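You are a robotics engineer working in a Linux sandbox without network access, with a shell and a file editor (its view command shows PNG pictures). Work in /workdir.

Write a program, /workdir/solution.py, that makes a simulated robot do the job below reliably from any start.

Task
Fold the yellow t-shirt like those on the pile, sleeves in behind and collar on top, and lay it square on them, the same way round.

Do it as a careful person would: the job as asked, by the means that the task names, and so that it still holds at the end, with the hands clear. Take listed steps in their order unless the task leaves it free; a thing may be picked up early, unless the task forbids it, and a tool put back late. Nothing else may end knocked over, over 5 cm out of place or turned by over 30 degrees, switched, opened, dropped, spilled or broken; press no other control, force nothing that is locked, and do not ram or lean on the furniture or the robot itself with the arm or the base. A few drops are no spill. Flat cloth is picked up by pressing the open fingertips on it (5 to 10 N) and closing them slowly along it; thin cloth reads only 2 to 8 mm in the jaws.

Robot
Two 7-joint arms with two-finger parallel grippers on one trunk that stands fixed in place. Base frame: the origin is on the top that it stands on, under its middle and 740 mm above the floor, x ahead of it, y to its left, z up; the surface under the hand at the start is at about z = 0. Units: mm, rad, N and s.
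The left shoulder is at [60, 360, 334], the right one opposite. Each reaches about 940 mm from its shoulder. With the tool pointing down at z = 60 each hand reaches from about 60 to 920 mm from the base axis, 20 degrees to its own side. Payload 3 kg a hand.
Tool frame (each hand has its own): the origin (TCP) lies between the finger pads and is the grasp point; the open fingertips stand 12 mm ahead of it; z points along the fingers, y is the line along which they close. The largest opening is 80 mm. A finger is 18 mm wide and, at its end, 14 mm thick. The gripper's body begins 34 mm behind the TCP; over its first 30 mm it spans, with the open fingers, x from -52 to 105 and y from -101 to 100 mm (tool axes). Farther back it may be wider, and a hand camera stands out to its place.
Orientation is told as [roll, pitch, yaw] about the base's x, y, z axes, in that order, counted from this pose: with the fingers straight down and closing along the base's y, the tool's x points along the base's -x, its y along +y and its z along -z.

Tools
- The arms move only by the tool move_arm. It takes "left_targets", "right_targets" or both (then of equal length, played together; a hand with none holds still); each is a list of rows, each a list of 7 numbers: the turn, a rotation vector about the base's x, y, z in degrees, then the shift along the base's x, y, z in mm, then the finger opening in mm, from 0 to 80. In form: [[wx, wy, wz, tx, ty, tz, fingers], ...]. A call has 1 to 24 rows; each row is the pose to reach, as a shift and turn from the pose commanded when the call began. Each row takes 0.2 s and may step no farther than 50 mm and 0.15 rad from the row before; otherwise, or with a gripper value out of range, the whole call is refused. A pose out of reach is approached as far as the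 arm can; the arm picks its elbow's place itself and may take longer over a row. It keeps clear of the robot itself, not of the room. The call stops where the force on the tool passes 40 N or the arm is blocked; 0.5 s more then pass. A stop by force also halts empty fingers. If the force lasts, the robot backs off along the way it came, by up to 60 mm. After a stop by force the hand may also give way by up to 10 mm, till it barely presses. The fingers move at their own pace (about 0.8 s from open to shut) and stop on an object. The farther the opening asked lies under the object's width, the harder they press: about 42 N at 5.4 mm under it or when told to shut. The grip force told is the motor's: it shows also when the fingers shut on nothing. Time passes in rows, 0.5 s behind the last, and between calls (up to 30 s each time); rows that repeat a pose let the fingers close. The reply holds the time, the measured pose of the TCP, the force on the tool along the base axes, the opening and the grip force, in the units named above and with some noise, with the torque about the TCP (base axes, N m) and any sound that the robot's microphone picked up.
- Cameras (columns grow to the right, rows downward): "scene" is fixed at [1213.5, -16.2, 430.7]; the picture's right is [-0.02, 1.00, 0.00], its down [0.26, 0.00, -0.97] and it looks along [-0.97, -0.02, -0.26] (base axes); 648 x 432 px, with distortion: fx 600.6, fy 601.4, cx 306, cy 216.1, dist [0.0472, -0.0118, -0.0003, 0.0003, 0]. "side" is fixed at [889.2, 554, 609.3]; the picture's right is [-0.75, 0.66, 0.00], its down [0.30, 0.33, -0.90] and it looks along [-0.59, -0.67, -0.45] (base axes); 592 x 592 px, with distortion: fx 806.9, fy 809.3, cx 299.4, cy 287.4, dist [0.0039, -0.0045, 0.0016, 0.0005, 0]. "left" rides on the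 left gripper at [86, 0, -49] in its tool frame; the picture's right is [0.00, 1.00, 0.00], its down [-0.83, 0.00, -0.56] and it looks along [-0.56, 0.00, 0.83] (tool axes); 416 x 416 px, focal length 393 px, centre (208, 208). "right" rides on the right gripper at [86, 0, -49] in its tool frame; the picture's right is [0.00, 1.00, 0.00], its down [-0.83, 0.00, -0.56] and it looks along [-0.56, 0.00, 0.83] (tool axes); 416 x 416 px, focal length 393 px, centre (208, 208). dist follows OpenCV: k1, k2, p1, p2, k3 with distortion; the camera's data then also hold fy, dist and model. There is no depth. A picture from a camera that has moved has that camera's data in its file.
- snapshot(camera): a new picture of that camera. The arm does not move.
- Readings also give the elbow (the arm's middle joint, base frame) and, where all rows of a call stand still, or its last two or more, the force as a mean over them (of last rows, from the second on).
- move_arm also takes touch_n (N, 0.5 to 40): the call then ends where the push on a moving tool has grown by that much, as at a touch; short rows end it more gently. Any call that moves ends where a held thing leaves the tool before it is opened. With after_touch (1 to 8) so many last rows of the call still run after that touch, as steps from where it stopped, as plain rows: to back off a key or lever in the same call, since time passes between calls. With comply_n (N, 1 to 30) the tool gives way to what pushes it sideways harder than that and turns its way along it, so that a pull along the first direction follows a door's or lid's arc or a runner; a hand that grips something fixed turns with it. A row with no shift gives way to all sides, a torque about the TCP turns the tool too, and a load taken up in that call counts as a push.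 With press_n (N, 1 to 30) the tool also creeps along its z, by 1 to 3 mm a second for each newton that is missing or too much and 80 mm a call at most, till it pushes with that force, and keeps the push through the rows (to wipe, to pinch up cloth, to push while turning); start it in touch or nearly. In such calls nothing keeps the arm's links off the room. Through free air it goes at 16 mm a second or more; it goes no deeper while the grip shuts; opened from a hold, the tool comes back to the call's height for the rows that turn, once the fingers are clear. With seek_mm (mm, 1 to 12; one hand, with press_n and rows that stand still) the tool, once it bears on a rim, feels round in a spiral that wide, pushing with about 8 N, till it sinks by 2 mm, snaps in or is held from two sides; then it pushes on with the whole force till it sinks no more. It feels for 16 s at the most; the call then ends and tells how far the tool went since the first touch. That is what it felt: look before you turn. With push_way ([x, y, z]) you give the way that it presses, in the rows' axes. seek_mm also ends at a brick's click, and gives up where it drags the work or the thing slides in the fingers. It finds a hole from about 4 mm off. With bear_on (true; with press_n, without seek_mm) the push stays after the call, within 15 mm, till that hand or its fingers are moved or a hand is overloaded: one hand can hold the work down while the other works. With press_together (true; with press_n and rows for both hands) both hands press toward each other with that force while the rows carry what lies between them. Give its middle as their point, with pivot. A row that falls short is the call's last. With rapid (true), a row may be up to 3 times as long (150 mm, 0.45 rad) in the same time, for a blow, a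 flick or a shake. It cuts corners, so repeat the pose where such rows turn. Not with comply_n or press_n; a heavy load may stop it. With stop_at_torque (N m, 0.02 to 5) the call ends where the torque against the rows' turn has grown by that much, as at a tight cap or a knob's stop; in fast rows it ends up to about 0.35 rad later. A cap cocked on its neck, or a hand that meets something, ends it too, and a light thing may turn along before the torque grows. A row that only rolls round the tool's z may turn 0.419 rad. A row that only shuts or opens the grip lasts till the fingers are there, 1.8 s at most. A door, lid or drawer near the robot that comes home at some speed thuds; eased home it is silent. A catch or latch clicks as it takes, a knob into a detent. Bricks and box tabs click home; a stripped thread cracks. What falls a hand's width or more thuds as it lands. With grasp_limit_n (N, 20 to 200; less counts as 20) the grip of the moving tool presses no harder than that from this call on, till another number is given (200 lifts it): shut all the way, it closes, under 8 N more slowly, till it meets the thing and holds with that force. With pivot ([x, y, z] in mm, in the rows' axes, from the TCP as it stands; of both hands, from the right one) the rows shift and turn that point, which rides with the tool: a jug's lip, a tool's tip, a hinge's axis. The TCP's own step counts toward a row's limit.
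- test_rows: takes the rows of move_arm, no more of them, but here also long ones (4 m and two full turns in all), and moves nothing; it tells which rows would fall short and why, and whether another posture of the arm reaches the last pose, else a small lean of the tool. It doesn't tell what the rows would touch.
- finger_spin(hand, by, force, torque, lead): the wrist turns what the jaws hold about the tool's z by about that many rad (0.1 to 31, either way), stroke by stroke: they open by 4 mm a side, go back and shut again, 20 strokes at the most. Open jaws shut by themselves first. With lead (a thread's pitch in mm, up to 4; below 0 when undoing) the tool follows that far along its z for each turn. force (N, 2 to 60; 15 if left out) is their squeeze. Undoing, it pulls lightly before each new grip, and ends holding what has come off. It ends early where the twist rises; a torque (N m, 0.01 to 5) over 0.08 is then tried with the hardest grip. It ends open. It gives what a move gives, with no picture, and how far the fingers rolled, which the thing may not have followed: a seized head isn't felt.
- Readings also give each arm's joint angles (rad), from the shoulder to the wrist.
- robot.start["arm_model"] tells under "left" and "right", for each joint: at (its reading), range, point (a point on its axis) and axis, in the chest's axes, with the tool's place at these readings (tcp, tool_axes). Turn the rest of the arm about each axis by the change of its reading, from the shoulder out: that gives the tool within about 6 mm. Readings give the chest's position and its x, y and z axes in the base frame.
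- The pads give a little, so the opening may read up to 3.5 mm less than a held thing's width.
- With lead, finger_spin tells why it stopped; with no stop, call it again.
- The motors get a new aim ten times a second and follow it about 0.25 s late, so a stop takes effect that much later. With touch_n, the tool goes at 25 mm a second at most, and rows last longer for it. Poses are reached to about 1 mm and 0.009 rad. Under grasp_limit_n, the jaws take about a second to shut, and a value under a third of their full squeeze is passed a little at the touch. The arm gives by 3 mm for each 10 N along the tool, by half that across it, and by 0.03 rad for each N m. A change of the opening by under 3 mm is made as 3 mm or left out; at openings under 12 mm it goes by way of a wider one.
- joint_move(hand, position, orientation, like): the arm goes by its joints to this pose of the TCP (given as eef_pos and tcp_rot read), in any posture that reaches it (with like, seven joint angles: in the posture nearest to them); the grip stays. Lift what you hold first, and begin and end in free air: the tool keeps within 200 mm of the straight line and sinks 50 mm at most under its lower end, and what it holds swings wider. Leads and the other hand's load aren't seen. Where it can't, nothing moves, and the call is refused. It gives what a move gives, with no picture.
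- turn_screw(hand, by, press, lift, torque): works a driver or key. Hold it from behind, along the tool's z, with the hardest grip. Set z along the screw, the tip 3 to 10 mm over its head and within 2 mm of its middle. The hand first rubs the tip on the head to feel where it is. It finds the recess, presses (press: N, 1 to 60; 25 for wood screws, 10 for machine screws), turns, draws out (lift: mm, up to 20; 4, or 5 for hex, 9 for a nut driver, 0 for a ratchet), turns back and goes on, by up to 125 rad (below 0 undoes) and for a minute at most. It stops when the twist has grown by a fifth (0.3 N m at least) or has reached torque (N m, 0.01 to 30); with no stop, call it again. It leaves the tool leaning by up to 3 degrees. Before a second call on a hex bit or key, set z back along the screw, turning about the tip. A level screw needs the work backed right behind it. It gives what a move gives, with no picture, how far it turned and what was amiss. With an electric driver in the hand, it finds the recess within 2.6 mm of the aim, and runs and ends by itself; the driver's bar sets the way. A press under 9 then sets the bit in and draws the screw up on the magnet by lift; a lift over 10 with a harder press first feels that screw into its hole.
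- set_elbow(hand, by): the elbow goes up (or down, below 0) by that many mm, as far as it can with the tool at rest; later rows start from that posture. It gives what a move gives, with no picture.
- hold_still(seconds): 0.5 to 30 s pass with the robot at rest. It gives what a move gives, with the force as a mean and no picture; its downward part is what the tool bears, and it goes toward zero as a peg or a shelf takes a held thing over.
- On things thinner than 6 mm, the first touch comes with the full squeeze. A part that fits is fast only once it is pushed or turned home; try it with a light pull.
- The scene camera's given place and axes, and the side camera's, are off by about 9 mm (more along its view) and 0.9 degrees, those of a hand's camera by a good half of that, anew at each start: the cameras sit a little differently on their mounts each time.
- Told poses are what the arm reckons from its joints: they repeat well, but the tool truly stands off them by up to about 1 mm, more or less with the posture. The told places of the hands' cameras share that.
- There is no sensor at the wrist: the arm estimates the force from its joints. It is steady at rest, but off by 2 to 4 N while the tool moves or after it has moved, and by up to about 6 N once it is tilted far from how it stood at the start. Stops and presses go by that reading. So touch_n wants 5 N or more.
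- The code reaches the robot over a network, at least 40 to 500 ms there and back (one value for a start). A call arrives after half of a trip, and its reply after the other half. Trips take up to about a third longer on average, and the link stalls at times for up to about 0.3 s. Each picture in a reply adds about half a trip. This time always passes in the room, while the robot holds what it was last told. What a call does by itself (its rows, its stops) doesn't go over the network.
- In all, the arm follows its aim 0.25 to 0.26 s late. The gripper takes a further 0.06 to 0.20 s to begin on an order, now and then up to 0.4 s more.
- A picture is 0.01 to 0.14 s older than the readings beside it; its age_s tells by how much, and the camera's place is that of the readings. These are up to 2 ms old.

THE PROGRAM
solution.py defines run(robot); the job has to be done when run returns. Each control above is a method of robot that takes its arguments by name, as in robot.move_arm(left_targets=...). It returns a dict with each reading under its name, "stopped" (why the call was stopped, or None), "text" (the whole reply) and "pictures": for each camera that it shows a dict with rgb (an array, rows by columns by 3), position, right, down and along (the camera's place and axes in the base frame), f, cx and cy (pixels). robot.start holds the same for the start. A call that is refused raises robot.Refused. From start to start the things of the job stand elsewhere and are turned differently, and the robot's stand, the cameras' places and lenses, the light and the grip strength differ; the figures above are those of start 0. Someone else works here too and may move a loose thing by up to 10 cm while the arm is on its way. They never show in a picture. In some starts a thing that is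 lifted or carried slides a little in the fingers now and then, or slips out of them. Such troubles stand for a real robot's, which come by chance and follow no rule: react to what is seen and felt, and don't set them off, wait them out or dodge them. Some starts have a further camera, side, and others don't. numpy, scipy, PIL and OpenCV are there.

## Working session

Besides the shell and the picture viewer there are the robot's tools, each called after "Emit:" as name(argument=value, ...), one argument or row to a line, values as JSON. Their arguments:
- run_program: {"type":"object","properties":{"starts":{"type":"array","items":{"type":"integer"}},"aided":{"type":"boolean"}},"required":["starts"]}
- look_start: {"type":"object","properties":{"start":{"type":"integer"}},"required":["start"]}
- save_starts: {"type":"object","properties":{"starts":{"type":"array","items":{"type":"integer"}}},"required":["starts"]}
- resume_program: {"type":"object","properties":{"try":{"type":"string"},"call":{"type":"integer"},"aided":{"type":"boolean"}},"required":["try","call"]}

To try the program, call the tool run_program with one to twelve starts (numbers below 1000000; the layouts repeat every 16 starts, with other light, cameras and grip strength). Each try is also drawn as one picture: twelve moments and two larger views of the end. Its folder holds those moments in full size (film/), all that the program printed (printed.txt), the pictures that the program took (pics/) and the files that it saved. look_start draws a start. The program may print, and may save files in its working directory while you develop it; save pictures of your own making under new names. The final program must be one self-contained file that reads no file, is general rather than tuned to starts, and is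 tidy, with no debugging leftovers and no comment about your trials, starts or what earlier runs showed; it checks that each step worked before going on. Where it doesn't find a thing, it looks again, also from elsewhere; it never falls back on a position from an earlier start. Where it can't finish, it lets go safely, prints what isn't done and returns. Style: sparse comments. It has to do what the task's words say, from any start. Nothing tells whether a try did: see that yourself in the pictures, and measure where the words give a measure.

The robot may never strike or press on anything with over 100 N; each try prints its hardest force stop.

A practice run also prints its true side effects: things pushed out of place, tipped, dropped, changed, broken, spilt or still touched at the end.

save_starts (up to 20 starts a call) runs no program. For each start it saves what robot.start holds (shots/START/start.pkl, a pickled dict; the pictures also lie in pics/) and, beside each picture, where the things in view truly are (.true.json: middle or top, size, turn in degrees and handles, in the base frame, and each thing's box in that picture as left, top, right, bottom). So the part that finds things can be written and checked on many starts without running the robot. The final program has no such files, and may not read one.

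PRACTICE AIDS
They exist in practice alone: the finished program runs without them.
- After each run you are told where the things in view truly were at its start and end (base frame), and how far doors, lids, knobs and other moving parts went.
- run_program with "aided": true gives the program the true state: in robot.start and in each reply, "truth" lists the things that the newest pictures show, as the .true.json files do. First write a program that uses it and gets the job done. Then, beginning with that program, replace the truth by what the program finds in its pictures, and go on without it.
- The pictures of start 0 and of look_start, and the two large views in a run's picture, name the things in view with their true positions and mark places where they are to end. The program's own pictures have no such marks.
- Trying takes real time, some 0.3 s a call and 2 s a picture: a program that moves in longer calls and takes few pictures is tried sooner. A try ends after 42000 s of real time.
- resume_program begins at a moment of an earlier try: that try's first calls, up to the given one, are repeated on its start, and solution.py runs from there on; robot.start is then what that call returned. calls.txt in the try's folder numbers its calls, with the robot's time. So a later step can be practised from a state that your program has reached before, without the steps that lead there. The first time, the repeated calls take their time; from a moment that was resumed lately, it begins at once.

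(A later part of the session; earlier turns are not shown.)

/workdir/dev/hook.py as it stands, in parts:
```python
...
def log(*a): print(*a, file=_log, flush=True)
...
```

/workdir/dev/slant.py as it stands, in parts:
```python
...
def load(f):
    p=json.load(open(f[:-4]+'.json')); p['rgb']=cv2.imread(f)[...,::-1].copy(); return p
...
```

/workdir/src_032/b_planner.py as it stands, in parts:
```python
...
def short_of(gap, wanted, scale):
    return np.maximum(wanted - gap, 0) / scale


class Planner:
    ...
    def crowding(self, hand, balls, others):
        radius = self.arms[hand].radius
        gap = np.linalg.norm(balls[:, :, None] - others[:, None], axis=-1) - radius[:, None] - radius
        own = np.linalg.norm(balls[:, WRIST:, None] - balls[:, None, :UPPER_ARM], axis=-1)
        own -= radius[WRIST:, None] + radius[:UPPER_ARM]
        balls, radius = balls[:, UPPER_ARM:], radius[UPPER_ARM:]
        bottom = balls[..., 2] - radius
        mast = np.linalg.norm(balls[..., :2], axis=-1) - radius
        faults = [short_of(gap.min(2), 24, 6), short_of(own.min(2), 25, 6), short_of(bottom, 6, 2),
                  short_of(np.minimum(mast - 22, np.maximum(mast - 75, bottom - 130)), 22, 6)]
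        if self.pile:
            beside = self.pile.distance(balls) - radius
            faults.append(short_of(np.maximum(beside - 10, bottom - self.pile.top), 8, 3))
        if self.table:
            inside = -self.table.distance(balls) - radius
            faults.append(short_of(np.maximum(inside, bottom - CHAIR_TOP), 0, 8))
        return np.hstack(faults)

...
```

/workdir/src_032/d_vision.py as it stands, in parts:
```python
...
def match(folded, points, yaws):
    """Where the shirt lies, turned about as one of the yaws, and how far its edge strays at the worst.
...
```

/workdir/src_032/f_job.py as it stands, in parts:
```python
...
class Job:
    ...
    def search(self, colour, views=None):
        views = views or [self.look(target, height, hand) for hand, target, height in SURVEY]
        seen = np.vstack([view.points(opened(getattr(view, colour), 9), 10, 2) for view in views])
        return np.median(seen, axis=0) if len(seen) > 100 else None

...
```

View /workdir/view/b.png

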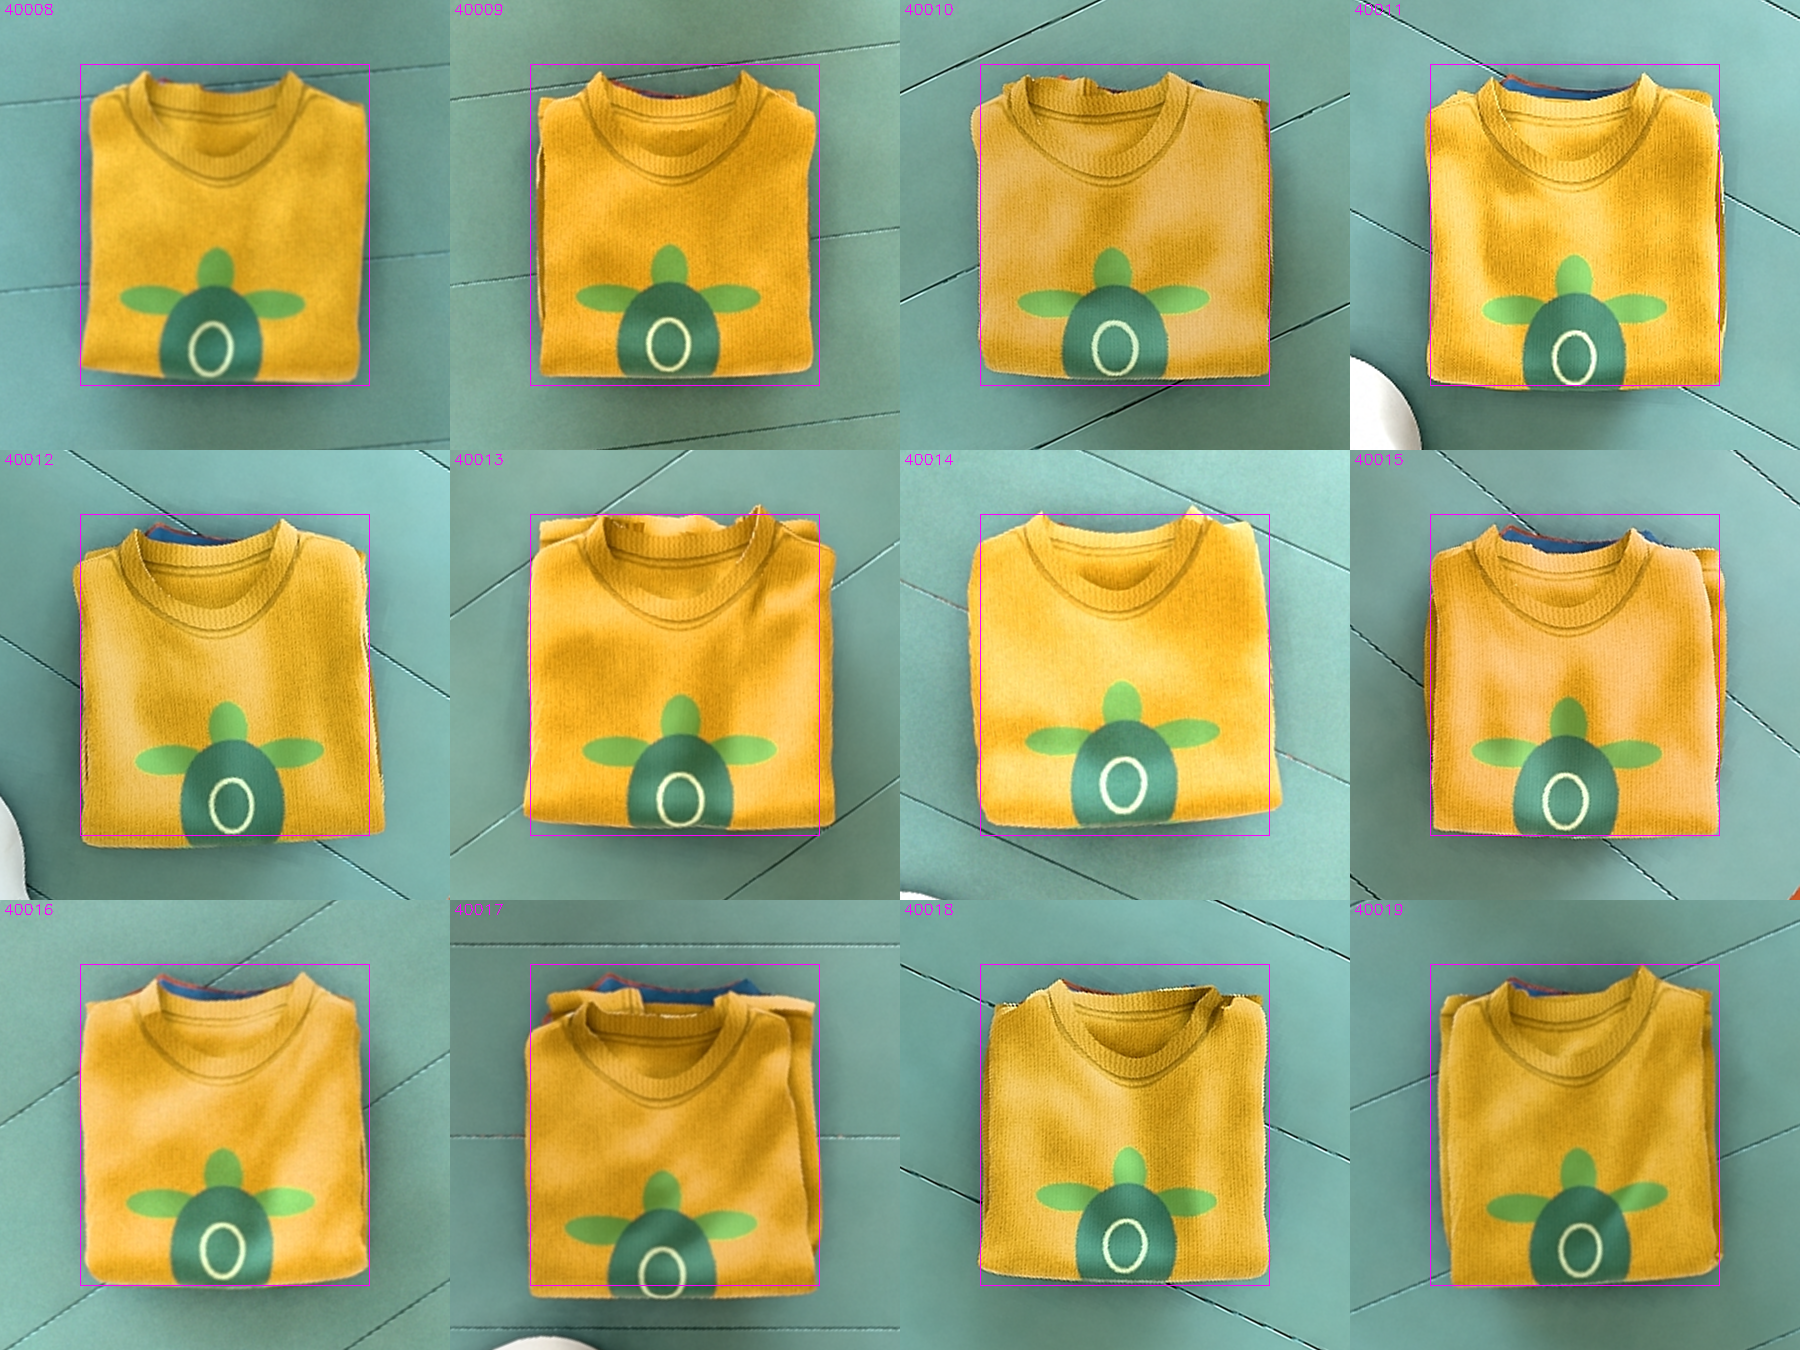

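View /workdir/view/a.png

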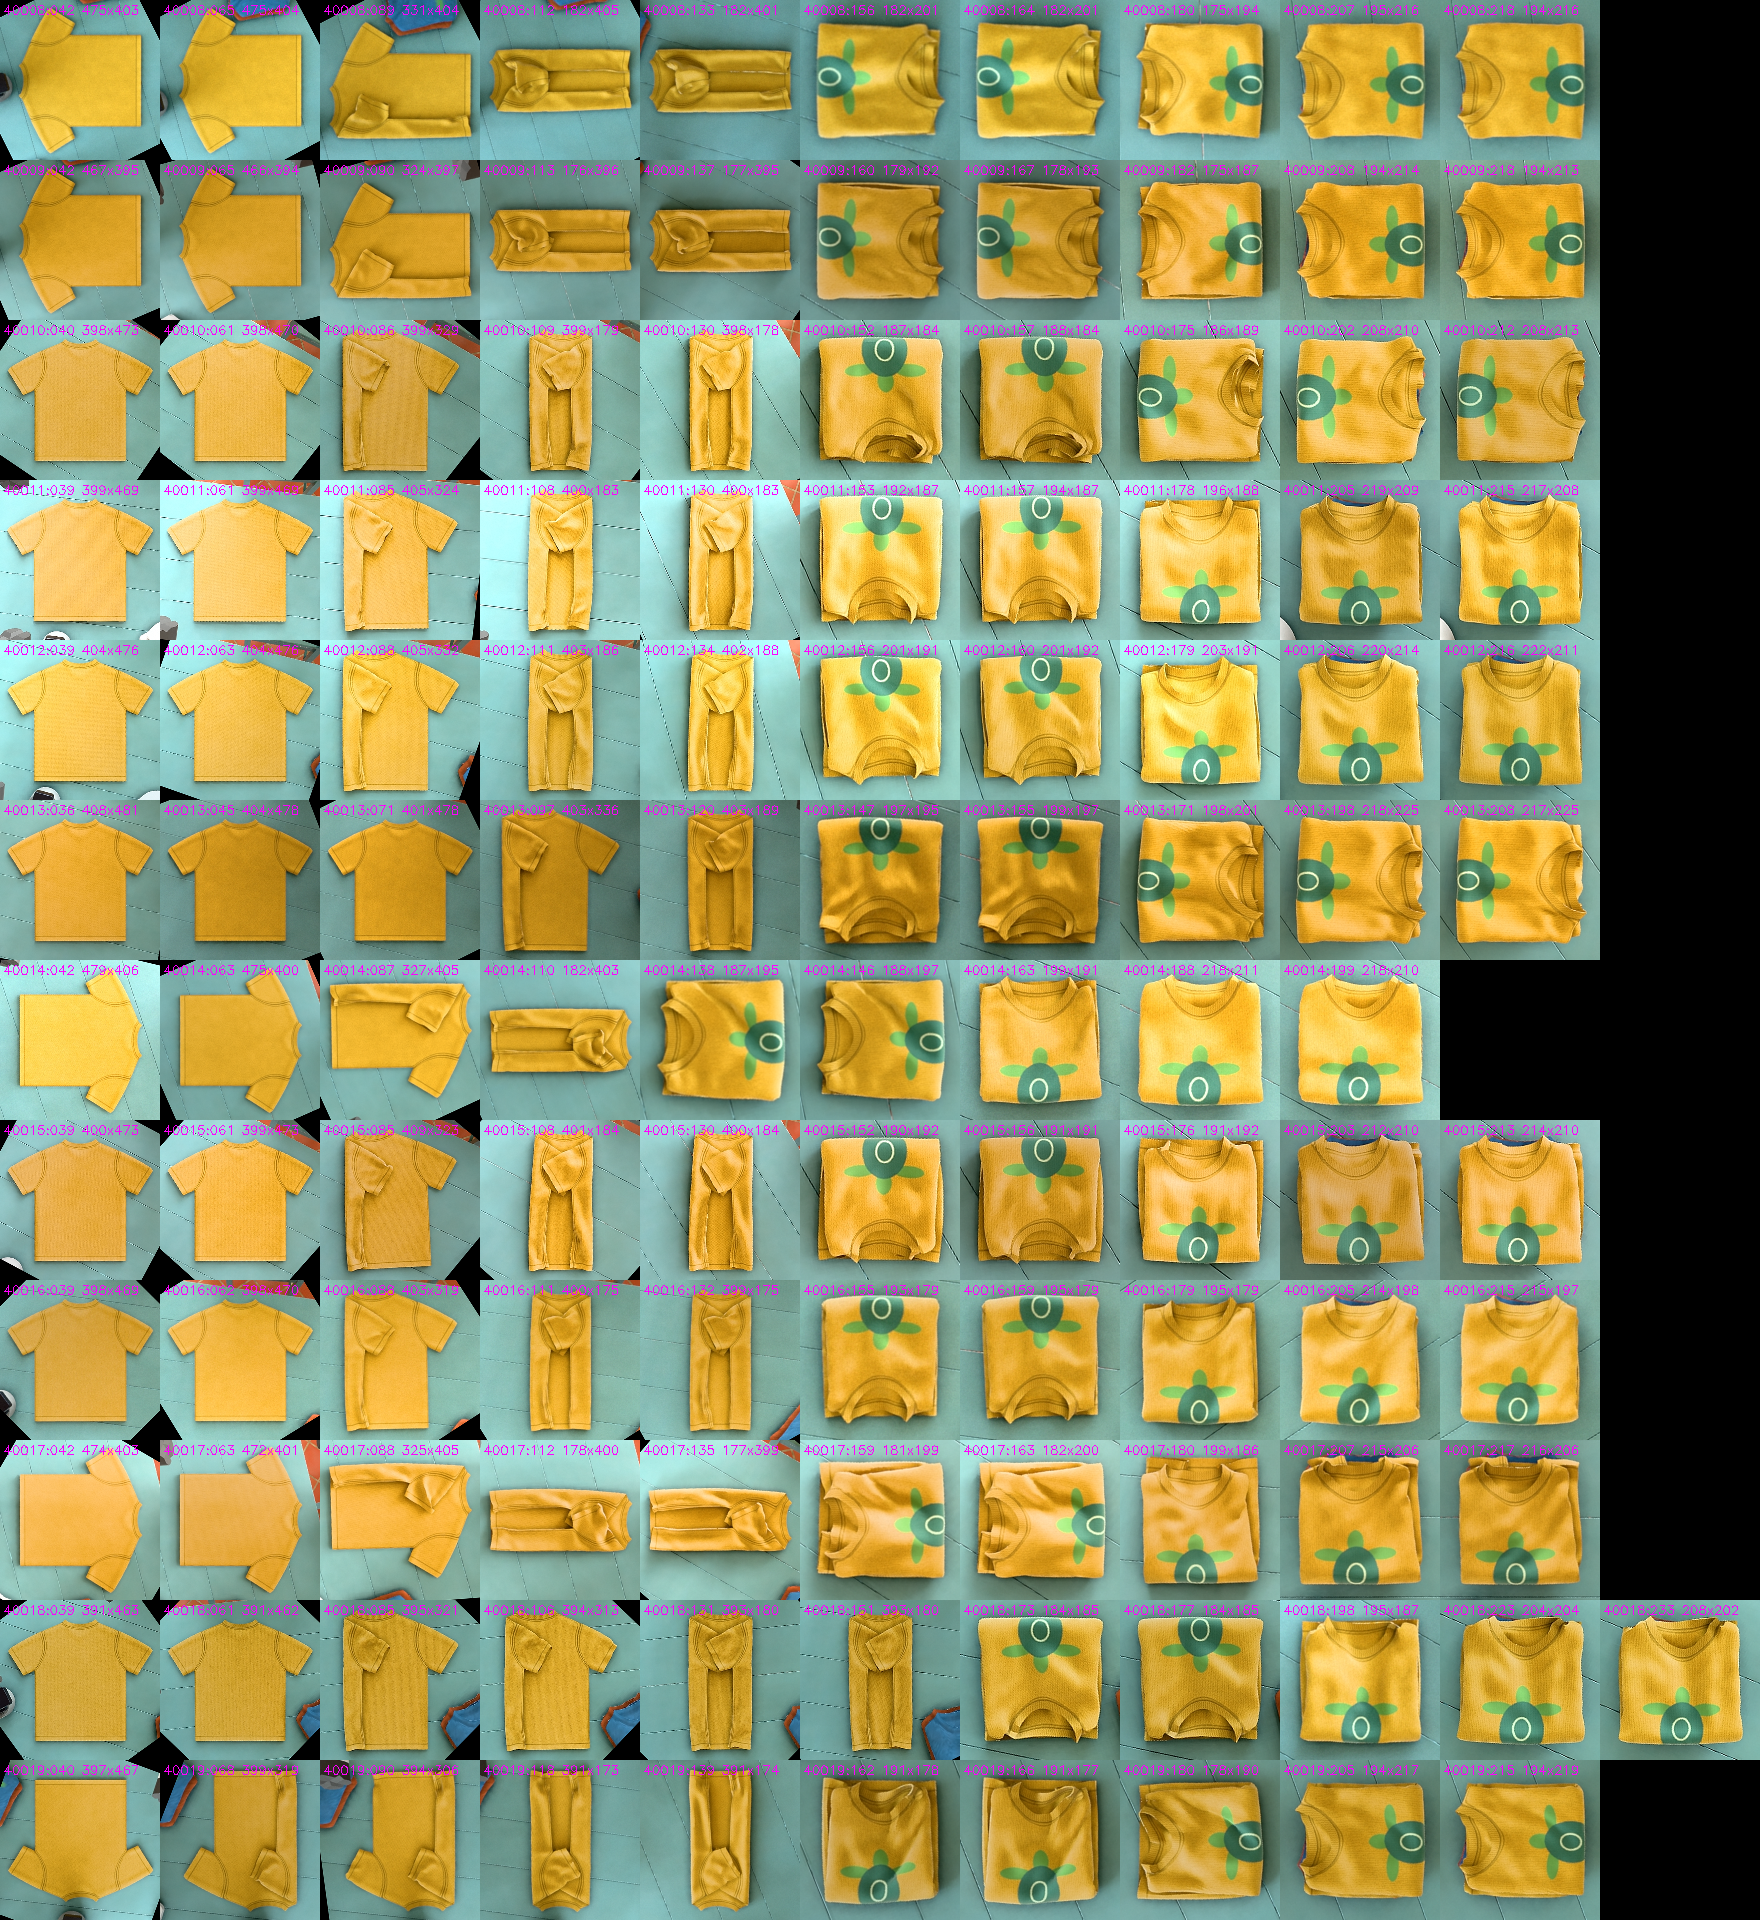

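```bash
cd /workdir && python3 - <<'EOF'
import glob,re,collections,numpy as np
rows=[]
for f in sorted(glob.glob('runs/0*/log.txt')):
    run=f.split('/')[1]
    if int(run[:3])<17: continue
    L=open(f).read().split('\n'); n=0; start=None; fails=0
    for i,l in enumerate(L):
        if 'INJECT' in l and 'fold_sides' in l: break
        if l.startswith('PERFORMED True'): n+=1; fails=0
        if l.startswith('PERFORMED False'): fails+=1
        g=lambda k:(float(re.search(r'op ([\d.-]+)',L[i+k])[1]),[float(x) for x in re.findall(r'-?[\d.]+',L[i+k].split(']')[0])],[float(x) for x in re.findall(r'-?[\d.]+',L[i+k].split(' F ')[1].split(']')[0])])
        if 'fold_sides/perform/settle' in l and l[0]=='#': start=[g(1),g(2)]
        if re.match(r'#\d+ move_arm \d+ 7 fold_sides/perform t',l) and start and not fails:
            e=[g(1),g(2)]
            if max(e[0][0],e[1][0])<10:
                for h in (0,1): rows.append((run,n,'lr'[h],start[h][0],e[h][0],e[h][2][2]))
by=collections.defaultdict(list)
for r in rows: by[(r[1],r[2],'<31' if r[3]<31 else '>=31')].append(r[4])
for k,v in sorted(by.items()): print(k,len(v),'min',sorted(v)[:8],'median',np.median(v))
EOF
```

```text
(0, 'l', '<31') 2 min [3.7, 3.7] median 3.7
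(0, 'l', '>=31') 37 min [2.0, 2.2, 2.2, 2.3, 2.3, 2.3, 2.4, 2.4] median 3.1
(0, 'r', '<31') 2 min [2.2, 2.6] median 2.4000000000000004
(0, 'r', '>=31') 37 min [2.1, 2.2, 2.2, 2.2, 2.2, 2.2, 2.3, 2.3] median 2.6
(1, 'l', '<31') 7 min [0.0, 0.0, 2.2, 2.3, 3.3, 3.4, 5.9] median 2.3
(1, 'l', '>=31') 30 min [0.0, 0.0, 1.0, 1.7, 2.0, 2.2, 2.2, 2.2] median 2.45
(1, 'r', '>=31') 37 min [2.0, 2.0, 2.2, 2.2, 2.2, 2.3, 2.4, 2.4] median 2.7
```

```bash
cd /workdir && python3 - <<'EOF'
import glob,re,collections,pickle,os,numpy as np
from scipy.spatial.transform import Rotation
rows=[]; shown=False
for f in sorted(glob.glob('runs/0*/log.txt')):
    run=f.split('/')[1]
    if int(run[:3])<18 or not os.path.exists(f[:-7]+'seen.pkl'): continue
    S=pickle.load(open(f[:-7]+'seen.pkl','rb'))
    L=open(f).read().split('\n'); n=0; start=None; fails=0; last=None
    for i,l in enumerate(L):
        if 'INJECT' in l and 'fold_sides' in l: break
        m=re.match(r'FOUND (\d+) yellow',l)
        if m: last=S[int(m[1])]
        if l.startswith('PERFORMED True'): n+=1; fails=0
        if l.startswith('PERFORMED False'): fails+=1
        num=lambda s:[float(x) for x in re.findall(r'-?[\d.]+',s)]
        g=lambda k:(float(re.search(r'op ([\d.-]+)',L[i+k])[1]),num(L[i+k].split(']')[0]),num(L[i+k].split(']')[1]),num(L[i+k].split(' F ')[1].split(']')[0]))
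        if 'fold_sides/perform/settle' in l and l[0]=='#': start=[g(1),g(2)]
        if re.match(r'#\d+ move_arm \d+ 7 fold_sides/perform t',l) and start and not fails and last and last['truth']:
            e=[g(1),g(2)]
            t=[t for t in last['truth'] if 'yellow' in t['name']]
            if not t or max(e[0][0],e[1][0])>10: continue
            t=t[0]
            if not shown: print(t.keys()); shown=True
            key=[k for k in t if 'corner' in k][0]; C=np.array(t[key])[:2,:2]
            for h in (0,1):
                p=np.array(start[h][1]); R=Rotation.from_euler('xyz',start[h][2],degrees=True).as_matrix()@np.diag([-1,1,-1.]); tip=(p+12*R[:,2])[:2]
                c=C[np.linalg.norm(C-tip,axis=1).argmin()]
                if np.linalg.norm(c-tip)>60: continue
                y=R[:2,1]/np.linalg.norm(R[:2,1]); s=np.sign(y@(tip-np.array(e[h][1][:2]))); out=y*s
                x=np.array([-out[1],out[0]]); lean=np.degrees(np.arcsin(-R[:2,2]@out))
                rows.append((e[h][0],run,n,'lr'[h],round(start[h][0],1),round((c-tip)@out,1),round(abs((c-tip)@x),1),round(lean,1),start[h][3][2],e[h][3][2],start[h][1][2]))
print('result run side hand open edge_out along lean F0 F1 z')
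for r in sorted(rows): print(*r)
EOF
```

```text
dict_keys(['name', 'centre', 'corners', 'top_z', 'own_corners', 'lies_open', 'neck'])
result run side hand open edge_out along lean F0 F1 z
0.0 023_start915 1 l 32.4 6.3 25.7 0.0 5.1 4.6 14.5
0.0 024_start335 1 l 30.2 5.5 25.8 1.0 5.7 6.8 13.9
0.0 031_start952 1 l 30.4 6.6 27.8 0.0 6.9 7.2 14.9
0.0 031_start954 1 l 31.6 5.4 25.5 7.0 8.2 4.4 16.1
1.0 018_start19 1 l 31.8 5.9 27.1 0.0 6.27 8.9 14.5
1.7 024_start329 1 l 32.6 -6.2 28.6 -0.0 7.1 8.4 14.6
2.0 018_start25 1 r 32.0 -7.8 29.2 -0.0 7.8 8.1 14.6
2.0 024_start329 1 r 32.3 6.1 26.8 3.0 8.0 7.9 14.5
2.0 024_start330 1 l 32.2 4.4 27.1 3.0 7.9 6.3 13.6
2.1 018_start23 0 r 31.5 5.5 24.8 3.0 7.2 6.6 13.4
2.2 018_start20 1 l 32.9 6.8 26.6 0.0 6.6 6.9 15.1
2.2 018_start28 1 l 30.6 8.7 25.6 1.0 6.6 7.5 14.7
2.2 023_start208 1 r 32.0 9.9 25.4 1.0 5.99 6.7 14.4
2.2 023_start917 0 r 32.0 4.8 27.5 3.0 7.9 6.4 13.7
2.2 023_start917 1 l 32.8 9.5 24.3 3.0 7.3 6.4 14.3
2.2 023_start919 0 r 5.5 -16.6 28.9 -3.0 8.7 1.5 13.9
2.2 023_start919 0 r 31.1 7.5 28.9 3.0 6.3 0.6 13.5
2.2 023_start921 1 r 32.2 -5.8 29.0 -0.0 7.2 6.1 14.8
2.2 023_start924 0 r 31.9 7.3 26.0 3.0 6.9 7.1 13.6
2.2 024_start324 0 r 31.7 5.6 27.5 3.0 6.8 6.6 13.8
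2.2 024_start325 1 l 33.0 9.0 25.1 3.0 7.5 6.7 13.8
2.2 031_start950 0 r 32.2 7.0 26.4 3.0 7.4 8.2 13.6
2.2 031_start952 1 r 31.9 -5.5 25.6 -0.0 6.8 7.2 14.4
2.3 018_start21 1 l 32.7 9.4 25.3 3.0 6.0 6.9 13.8
2.3 018_start23 1 l 32.2 8.8 25.2 3.0 6.1 7.0 13.9
2.3 018_start25 1 l 32.8 7.9 25.9 3.0 7.0 6.4 14.6
2.3 018_start30 1 l 31.3 9.9 24.0 3.0 7.4 7.6 13.9
2.3 031_start948 1 l 30.4 7.4 26.6 0.0 5.9 7.9 14.6
2.4 018_start27 0 r 31.9 7.8 25.2 3.0 7.1 7.4 14.3
2.4 018_start27 1 l 33.0 7.9 27.2 3.0 7.8 7.7 14.1
2.4 023_start915 0 r 32.2 9.8 23.9 3.0 7.0 5.6 14.5
2.4 023_start923 0 r 31.6 5.8 24.0 3.0 6.5 6.9 14.3
2.4 023_start923 1 l 32.3 9.9 24.3 3.0 7.8 6.8 14.1
2.4 031_start954 0 l 32.1 9.7 25.3 3.0 6.62 6.9 14.2
2.4 031_start959 0 l 32.2 9.4 26.6 3.0 7.2 5.9 13.8
2.5 018_start21 0 r 31.5 7.4 25.8 3.0 5.2 7.1 13.3
2.5 018_start28 0 r 32.1 6.5 26.1 3.0 7.7 8.9 13.7
2.5 018_start29 1 l 31.0 7.2 24.9 3.0 8.3 5.8 14.1
2.5 018_start30 1 r 32.6 -8.5 30.1 3.0 7.1 9.8 13.7
2.5 023_start194 1 l 32.5 8.3 22.7 -0.0 8.17 6.5 14.7
2.5 023_start207 0 l 32.2 7.3 27.3 3.0 6.5 6.1 14.1
2.5 023_start208 0 l 32.0 4.7 25.9 3.0 6.4 7.2 14.1
2.5 023_start921 1 l 33.0 8.2 26.6 3.0 6.8 7.6 13.2
2.5 024_start331 0 r 31.6 8.4 24.0 3.0 6.4 7.3 13.9
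2.5 024_start331 1 l 32.5 6.5 26.5 3.0 7.5 6.1 14.5
2.6 023_start919 0 r 4.8 -18.1 28.7 -3.0 9.0 0.6 13.7
2.7 031_start948 0 r 32.3 7.8 25.7 3.0 6.4 7.4 13.9
2.8 018_start18 1 r 31.9 -6.7 28.2 3.0 7.23 7.1 13.4
2.8 024_start330 0 l 31.9 10.8 25.2 3.0 7.14 8.6 14.2
2.8 031_start950 1 l 31.6 5.5 24.9 3.0 7.3 6.4 13.7
2.9 018_start20 0 r 32.3 9.7 25.9 3.0 5.7 5.4 13.8
2.9 024_start321 1 l 32.5 9.7 25.3 3.0 6.86 6.8 13.1
2.9 024_start328 1 r 31.7 -8.1 29.0 3.0 7.52 5.6 13.7
2.9 024_start332 0 r 31.9 7.0 26.3 3.0 6.6 6.4 14.1
3.1 018_start17 1 l 32.9 7.9 26.6 3.0 6.4 5.9 13.8
3.1 018_start26 0 l 32.1 8.8 25.5 3.0 5.3 7.0 13.9
3.1 018_start26 1 l 33.0 7.0 26.3 3.0 7.9 7.3 13.6
3.1 023_start194 1 r 32.2 -6.6 30.6 3.0 7.04 9.9 13.4
3.1 031_start955 0 r 31.3 8.5 25.1 3.0 7.5 5.6 13.8
3.1 031_start955 1 l 32.3 7.4 27.3 3.0 6.8 7.4 14.2
3.2 024_start335 0 l 31.9 10.1 23.4 3.0 7.38 7.2 13.6
3.3 023_start919 1 l 30.7 7.8 26.0 3.0 8.4 6.8 14.2
3.3 024_start919 0 r 31.8 6.6 28.5 3.0 5.9 6.9 13.6
3.3 024_start919 1 l 31.1 7.5 27.4 3.0 8.4 7.7 13.9
3.4 018_start17 1 r 32.2 -4.3 28.7 1.0 7.35 9.0 14.5
3.4 024_start328 1 l 30.7 9.4 25.8 -0.0 7.3 5.7 15.1
3.8 023_start924 1 l 32.8 8.0 26.4 -0.0 6.0 6.7 14.7
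3.8 024_start321 1 r 32.5 -4.9 30.2 1.0 6.53 6.0 14.4
4.0 018_start18 1 l 33.5 5.4 26.6 -0.0 9.41 8.9 14.7
4.0 018_start29 0 r 31.9 8.0 25.7 3.0 8.3 6.2 13.5
4.0 024_start324 1 l 33.1 9.3 26.5 -0.0 5.2 4.8 14.4
4.6 023_start207 1 l 32.5 8.1 26.3 0.0 7.19 6.4 15.0
4.6 024_start332 1 l 32.8 8.7 26.1 -0.0 5.0 7.0 15.0
5.0 024_start325 0 r 31.4 5.8 26.0 3.0 6.2 6.2 14.0
5.2 018_start19 0 r 32.2 9.2 25.0 3.0 5.8 6.4 13.9
5.9 031_start959 1 l 30.4 6.1 27.4 1.0 7.31 7.2 14.3
```

```bash
cd /workdir && python3 - <<'EOF'
def sub(f,a,b):
    s=open(f).read(); assert s.count(a)==1,(f,a); open(f,'w').write(s.replace(a,b))
sub('src/b_planner.py','short_of(np.maximum(beside - 10, bottom - self.pile.top), 8, 3)','short_of(np.maximum(beside - 18, bottom - self.pile.top), 0, 3)')
EOF
cat > dev/pinch.py <<'EOF'
import glob,re,pickle,os,sys,numpy as np
from scipy.spatial.transform import Rotation
for f in sorted(glob.glob(f'/workdir/runs/{sys.argv[1]}*/log.txt')):
    L=open(f).read().split('\n'); out=[]
    num=lambda s:[float(x) for x in re.findall(r'-?[\d.]+',s)]
    for i,l in enumerate(L):
        g=lambda k:(float(re.search(r'op ([\d.-]+)',L[i+k])[1]),num(L[i+k].split(']')[0]),num(L[i+k].split(']')[1]))
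        if 'fold_sides/perform/settle' in l and l[0]=='#': start=[g(1),g(2)]
        if re.match(r'#\d+ move_arm \d+ 7 fold_sides/perform t',l):
            for h in (0,1):
                e=g(h+1); R=Rotation.from_euler('xyz',start[h][2],degrees=True).as_matrix()@np.diag([-1,1,-1.])
                y=R[:2,1]/np.linalg.norm(R[:2,1]); o=y*np.sign(y@(np.array(start[h][1][:2])-e[1][:2]))
                out.append(f"{'lr'[h]} {e[0]} lean {np.degrees(np.arcsin(-R[:2,2]@o)):.0f} z{e[1][2]:.1f}")
    st=int(f.split('start')[1].split('/')[0]); print(st,st%16,' | '.join(out))
EOF
./mk.sh dev/hook.py
```

```text
(no output)
```

Emit:
run_program(
  starts=[40018,40019,1016,952,335,19,20,28,954,1200,1201,1209],
  aided=true,
)

```text
start 40018: the program ran to its end; ended at 376 s after 180 calls; force stops 0; side effects: none; picture: runs/033_start40018/film.png
truly, at the start (base frame, mm): yellow t-shirt middle [273.0, -49.0, 2.0], its own corners (two of the hem, then the upper outer ends) [[317.0, -299.0, 2.0], [47.0, -166.0, 3.0], [111.0, 144.0, 3.0], [524.0, -60.0, 3.0]], the middle of its top edge [353.0, 113.0, 2.0], 100% lying open; folded t-shirt middle [491.0, -379.0, 30.0], turned -22.0 degrees; folded t-shirt middle [485.0, -370.0, 10.0], turned -24.0 degrees
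truly, at the end (base frame, mm): yellow t-shirt middle [489.0, -387.0, 52.0], its own corners (two of the hem, then the upper outer ends) [[494.0, -292.0, 49.0], [563.0, -310.0, 49.0], [468.0, -368.0, 61.0], [458.0, -365.0, 54.0]], the middle of its top edge [525.0, -306.0, 46.0], 29% lying open; folded t-shirt middle [491.0, -379.0, 30.0], turned -22.0 degrees; folded t-shirt middle [485.0, -370.0, 10.0], turned -24.0 degrees

start 40019: the program ran to its end; ended at 359 s after 165 calls; force stops 0; side effects: none; picture: runs/033_start40019/film.png
truly, at the start (base frame, mm): yellow t-shirt middle [277.0, 1.0, 2.0], its own corners (two of the hem, then the upper outer ends) [[463.0, 175.0, 2.0], [498.0, -124.0, 3.0], [204.0, -239.0, 3.0], [150.0, 218.0, 3.0]], the middle of its top edge [98.0, -20.0, 2.0], 100% lying open; folded t-shirt middle [402.0, 322.0, 30.0], turned 67.0 degrees; folded t-shirt middle [399.0, 320.0, 10.0], turned 64.0 degrees
truly, at the end (base frame, mm): yellow t-shirt middle [412.0, 317.0, 53.0], its own corners (two of the hem, then the upper outer ends) [[311.0, 332.0, 52.0], [334.0, 381.0, 50.0], [389.0, 285.0, 63.0], [393.0, 271.0, 49.0]], the middle of its top edge [332.0, 355.0, 52.0], 27% lying open; folded t-shirt middle [402.0, 322.0, 30.0], turned 67.0 degrees; folded t-shirt middle [399.0, 320.0, 10.0], turned 64.0 degrees

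start 1016: the program ran to its end; ended at 388 s after 178 calls; force stops 0; side effects: none; picture: runs/033_start1016/film.png
truly, at the start (base frame, mm): yellow t-shirt middle [263.0, -52.0, 2.0], its own corners (two of the hem, then the upper outer ends) [[501.0, 38.0, 2.0], [420.0, -252.0, 3.0], [104.0, -246.0, 3.0], [228.0, 197.0, 3.0]], the middle of its top edge [90.0, -3.0, 2.0], 100% lying open; folded t-shirt middle [430.0, 268.0, 30.0], turned 84.0 degrees; folded t-shirt middle [425.0, 264.0, 10.0], turned 81.0 degrees
truly, at the end (base frame, mm): yellow t-shirt middle [432.0, 268.0, 54.0], its own corners (two of the hem, then the upper outer ends) [[331.0, 247.0, 62.0], [337.0, 308.0, 53.0], [418.0, 227.0, 68.0], [450.0, 218.0, 50.0]], the middle of its top edge [342.0, 261.0, 57.0], 27% lying open; folded t-shirt middle [430.0, 268.0, 30.0], turned 84.0 degrees; folded t-shirt middle [425.0, 264.0, 10.0], turned 81.0 degrees
Not finished: an arm is blocked

start 952: the program ran to its end; ended at 414 s after 176 calls; force stops 0; side effects: none; picture: runs/033_start952/film.png
truly, at the start (base frame, mm): yellow t-shirt middle [263.0, -52.0, 2.0], its own corners (two of the hem, then the upper outer ends) [[501.0, 38.0, 2.0], [420.0, -252.0, 3.0], [104.0, -246.0, 3.0], [228.0, 197.0, 3.0]], the middle of its top edge [90.0, -3.0, 2.0], 100% lying open; folded t-shirt middle [430.0, 268.0, 30.0], turned 84.0 degrees; folded t-shirt middle [425.0, 264.0, 10.0], turned 81.0 degrees
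truly, at the end (base frame, mm): yellow t-shirt middle [442.0, 266.0, 54.0], its own corners (two of the hem, then the upper outer ends) [[348.0, 257.0, 54.0], [354.0, 312.0, 53.0], [420.0, 229.0, 65.0], [439.0, 230.0, 50.0]], the middle of its top edge [351.0, 277.0, 53.0], 27% lying open; folded t-shirt middle [430.0, 269.0, 30.0], turned 84.0 degrees; folded t-shirt middle [425.0, 264.0, 10.0], turned 81.0 degrees
Not finished: an arm is blocked

start 335: the program ran to its end; ended at 417 s after 178 calls; force stops 0; side effects: none; picture: runs/033_start335/film.png
truly, at the start (base frame, mm): yellow t-shirt middle [326.0, -101.0, 2.0], its own corners (two of the hem, then the upper outer ends) [[213.0, -328.0, 2.0], [75.0, -60.0, 3.0], [311.0, 150.0, 3.0], [521.0, -260.0, 3.0]], the middle of its top edge [487.0, -19.0, 2.0], 100% lying open; folded t-shirt middle [344.0, -564.0, 30.0], turned -50.0 degrees; folded t-shirt middle [343.0, -563.0, 10.0], turned -53.0 degrees
truly, at the end (base frame, mm): yellow t-shirt middle [339.0, -569.0, 52.0], its own corners (two of the hem, then the upper outer ends) [[391.0, -478.0, 48.0], [440.0, -546.0, 54.0], [325.0, -537.0, 60.0], [345.0, -557.0, 46.0]], the middle of its top edge [398.0, -502.0, 47.0], 28% lying open; folded t-shirt middle [344.0, -564.0, 30.0], turned -50.0 degrees; folded t-shirt middle [343.0, -563.0, 10.0], turned -53.0 degrees

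start 19: the program ran to its end; ended at 367 s after 166 calls; force stops 0; side effects: none; picture: runs/033_start19/film.png
truly, at the start (base frame, mm): yellow t-shirt middle [277.0, 1.0, 2.0], its own corners (two of the hem, then the upper outer ends) [[463.0, 175.0, 2.0], [498.0, -124.0, 3.0], [204.0, -239.0, 3.0], [150.0, 218.0, 3.0]], the middle of its top edge [98.0, -20.0, 2.0], 100% lying open; folded t-shirt middle [402.0, 322.0, 30.0], turned 67.0 degrees; folded t-shirt middle [399.0, 320.0, 10.0], turned 64.0 degrees
truly, at the end (base frame, mm): yellow t-shirt middle [411.0, 318.0, 52.0], its own corners (two of the hem, then the upper outer ends) [[317.0, 329.0, 50.0], [336.0, 385.0, 51.0], [392.0, 285.0, 61.0], [379.0, 287.0, 50.0]], the middle of its top edge [332.0, 357.0, 54.0], 28% lying open; folded t-shirt middle [402.0, 322.0, 30.0], turned 67.0 degrees; folded t-shirt middle [399.0, 320.0, 10.0], turned 64.0 degrees

start 20: the program ran to its end; ended at 314 s after 162 calls; force stops 0; side effects: none; picture: runs/033_start20/film.png
truly, at the start (base frame, mm): yellow t-shirt middle [411.0, -51.0, 2.0], its own corners (two of the hem, then the upper outer ends) [[253.0, -250.0, 2.0], [173.0, 40.0, 3.0], [447.0, 198.0, 3.0], [569.0, -246.0, 3.0]], the middle of its top edge [584.0, -3.0, 2.0], 100% lying open; folded t-shirt middle [279.0, -441.0, 30.0], turned -58.0 degrees; folded t-shirt middle [279.0, -436.0, 10.0], turned -61.0 degrees
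truly, at the end (base frame, mm): yellow t-shirt middle [272.0, -447.0, 52.0], its own corners (two of the hem, then the upper outer ends) [[337.0, -376.0, 50.0], [364.0, -432.0, 50.0], [276.0, -404.0, 60.0], [239.0, -423.0, 50.0]], the middle of its top edge [346.0, -393.0, 47.0], 28% lying open; folded t-shirt middle [279.0, -441.0, 30.0], turned -58.0 degrees; folded t-shirt middle [279.0, -436.0, 10.0], turned -61.0 degrees

start 28: the program ran to its end; ended at 410 s after 180 calls; force stops 0; side effects: none; picture: runs/033_start28/film.png
truly, at the start (base frame, mm): yellow t-shirt middle [296.0, -41.0, 2.0], its own corners (two of the hem, then the upper outer ends) [[135.0, -238.0, 2.0], [60.0, 54.0, 3.0], [336.0, 207.0, 3.0], [451.0, -239.0, 3.0]], the middle of its top edge [470.0, 4.0, 2.0], 100% lying open
truly, at the end (base frame, mm): yellow t-shirt middle [273.0, -470.0, 52.0], its own corners (two of the hem, then the upper outer ends) [[336.0, -393.0, 48.0], [370.0, -449.0, 48.0], [274.0, -431.0, 63.0], [247.0, -436.0, 49.0]], the middle of its top edge [342.0, -409.0, 47.0], 28% lying open; folded t-shirt middle [281.0, -464.0, 30.0], turned -57.0 degrees; folded t-shirt middle [281.0, -459.0, 10.0], turned -60.0 degrees

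start 954: the program ran to its end; ended at 438 s after 177 calls; force stops 0; side effects: none; picture: runs/033_start954/film.png
truly, at the start (base frame, mm): yellow t-shirt middle [370.0, -83.0, 2.0], its own corners (two of the hem, then the upper outer ends) [[268.0, -315.0, 2.0], [117.0, -55.0, 3.0], [343.0, 167.0, 3.0], [573.0, -231.0, 3.0]], the middle of its top edge [526.0, 8.0, 2.0], 100% lying open; folded t-shirt middle [253.0, -545.0, 30.0], turned -115.0 degrees; folded t-shirt middle [256.0, -543.0, 10.0], turned -117.0 degrees
truly, at the end (base frame, mm): yellow t-shirt middle [247.0, -539.0, 52.0], its own corners (two of the hem, then the upper outer ends) [[354.0, -551.0, 51.0], [320.0, -611.0, 52.0], [248.0, -514.0, 65.0], [278.0, -537.0, 45.0]], the middle of its top edge [329.0, -567.0, 50.0], 28% lying open; folded t-shirt middle [253.0, -545.0, 30.0], turned -115.0 degrees; folded t-shirt middle [256.0, -543.0, 10.0], turned -117.0 degrees

start 1200: the program ran to its end; ended at 380 s after 180 calls; force stops 0; side effects: none; picture: runs/033_start1200/film.png
truly, at the start (base frame, mm): yellow t-shirt middle [302.0, -37.0, 2.0], its own corners (two of the hem, then the upper outer ends) [[298.0, -291.0, 2.0], [58.0, -109.0, 2.0], [180.0, 183.0, 3.0], [546.0, -95.0, 3.0]], the middle of its top edge [411.0, 107.0, 2.0], 100% lying open; folded t-shirt middle [476.0, -429.0, 30.0], turned -80.0 degrees; folded t-shirt middle [474.0, -425.0, 10.0], turned -82.0 degrees
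truly, at the end (base frame, mm): yellow t-shirt middle [473.0, -427.0, 52.0], its own corners (two of the hem, then the upper outer ends) [[567.0, -380.0, 48.0], [575.0, -452.0, 62.0], [480.0, -395.0, 60.0], [442.0, -388.0, 50.0]], the middle of its top edge [560.0, -411.0, 52.0], 29% lying open; folded t-shirt middle [476.0, -429.0, 30.0], turned -80.0 degrees; folded t-shirt middle [474.0, -425.0, 10.0], turned -82.0 degrees

start 1201: the program ran to its end; ended at 349 s after 181 calls; force stops 0; side effects: none; picture: runs/033_start1201/film.png
truly, at the start (base frame, mm): yellow t-shirt middle [396.0, -105.0, 2.0], its own corners (two of the hem, then the upper outer ends) [[161.0, -202.0, 2.0], [233.0, 90.0, 2.0], [549.0, 94.0, 3.0], [439.0, -353.0, 3.0]], the middle of its top edge [571.0, -148.0, 2.0], 100% lying open; folded t-shirt middle [279.0, -448.0, 30.0], turned -90.0 degrees; folded t-shirt middle [284.0, -443.0, 10.0], turned -93.0 degrees
truly, at the end (base frame, mm): yellow t-shirt middle [266.0, -444.0, 52.0], its own corners (two of the hem, then the upper outer ends) [[361.0, -414.0, 48.0], [364.0, -498.0, 48.0], [268.0, -394.0, 59.0], [251.0, -404.0, 50.0]], the middle of its top edge [357.0, -458.0, 46.0], 28% lying open; folded t-shirt middle [279.0, -448.0, 30.0], turned -90.0 degrees; folded t-shirt middle [284.0, -443.0, 10.0], turned -93.0 degrees

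start 1209: the program ran to its end; ended at 363 s after 168 calls; force stops 0; side effects: none; picture: runs/033_start1209/film.png
truly, at the start (base frame, mm): yellow t-shirt middle [319.0, -53.0, 2.0], its own corners (two of the hem, then the upper outer ends) [[559.0, 30.0, 2.0], [469.0, -258.0, 3.0], [153.0, -242.0, 3.0], [291.0, 197.0, 3.0]], the middle of its top edge [147.0, 1.0, 2.0], 100% lying open; folded t-shirt middle [441.0, 273.0, 30.0], turned 82.0 degrees; folded t-shirt middle [436.0, 269.0, 10.0], turned 80.0 degrees
truly, at the end (base frame, mm): yellow t-shirt middle [450.0, 273.0, 53.0], its own corners (two of the hem, then the upper outer ends) [[359.0, 251.0, 47.0], [362.0, 318.0, 47.0], [423.0, 235.0, 65.0], [461.0, 222.0, 50.0]], the middle of its top edge [359.0, 289.0, 42.0], 27% lying open; folded t-shirt middle [441.0, 273.0, 30.0], turned 82.0 degrees; folded t-shirt middle [436.0, 269.0, 10.0], turned 80.0 degrees
```

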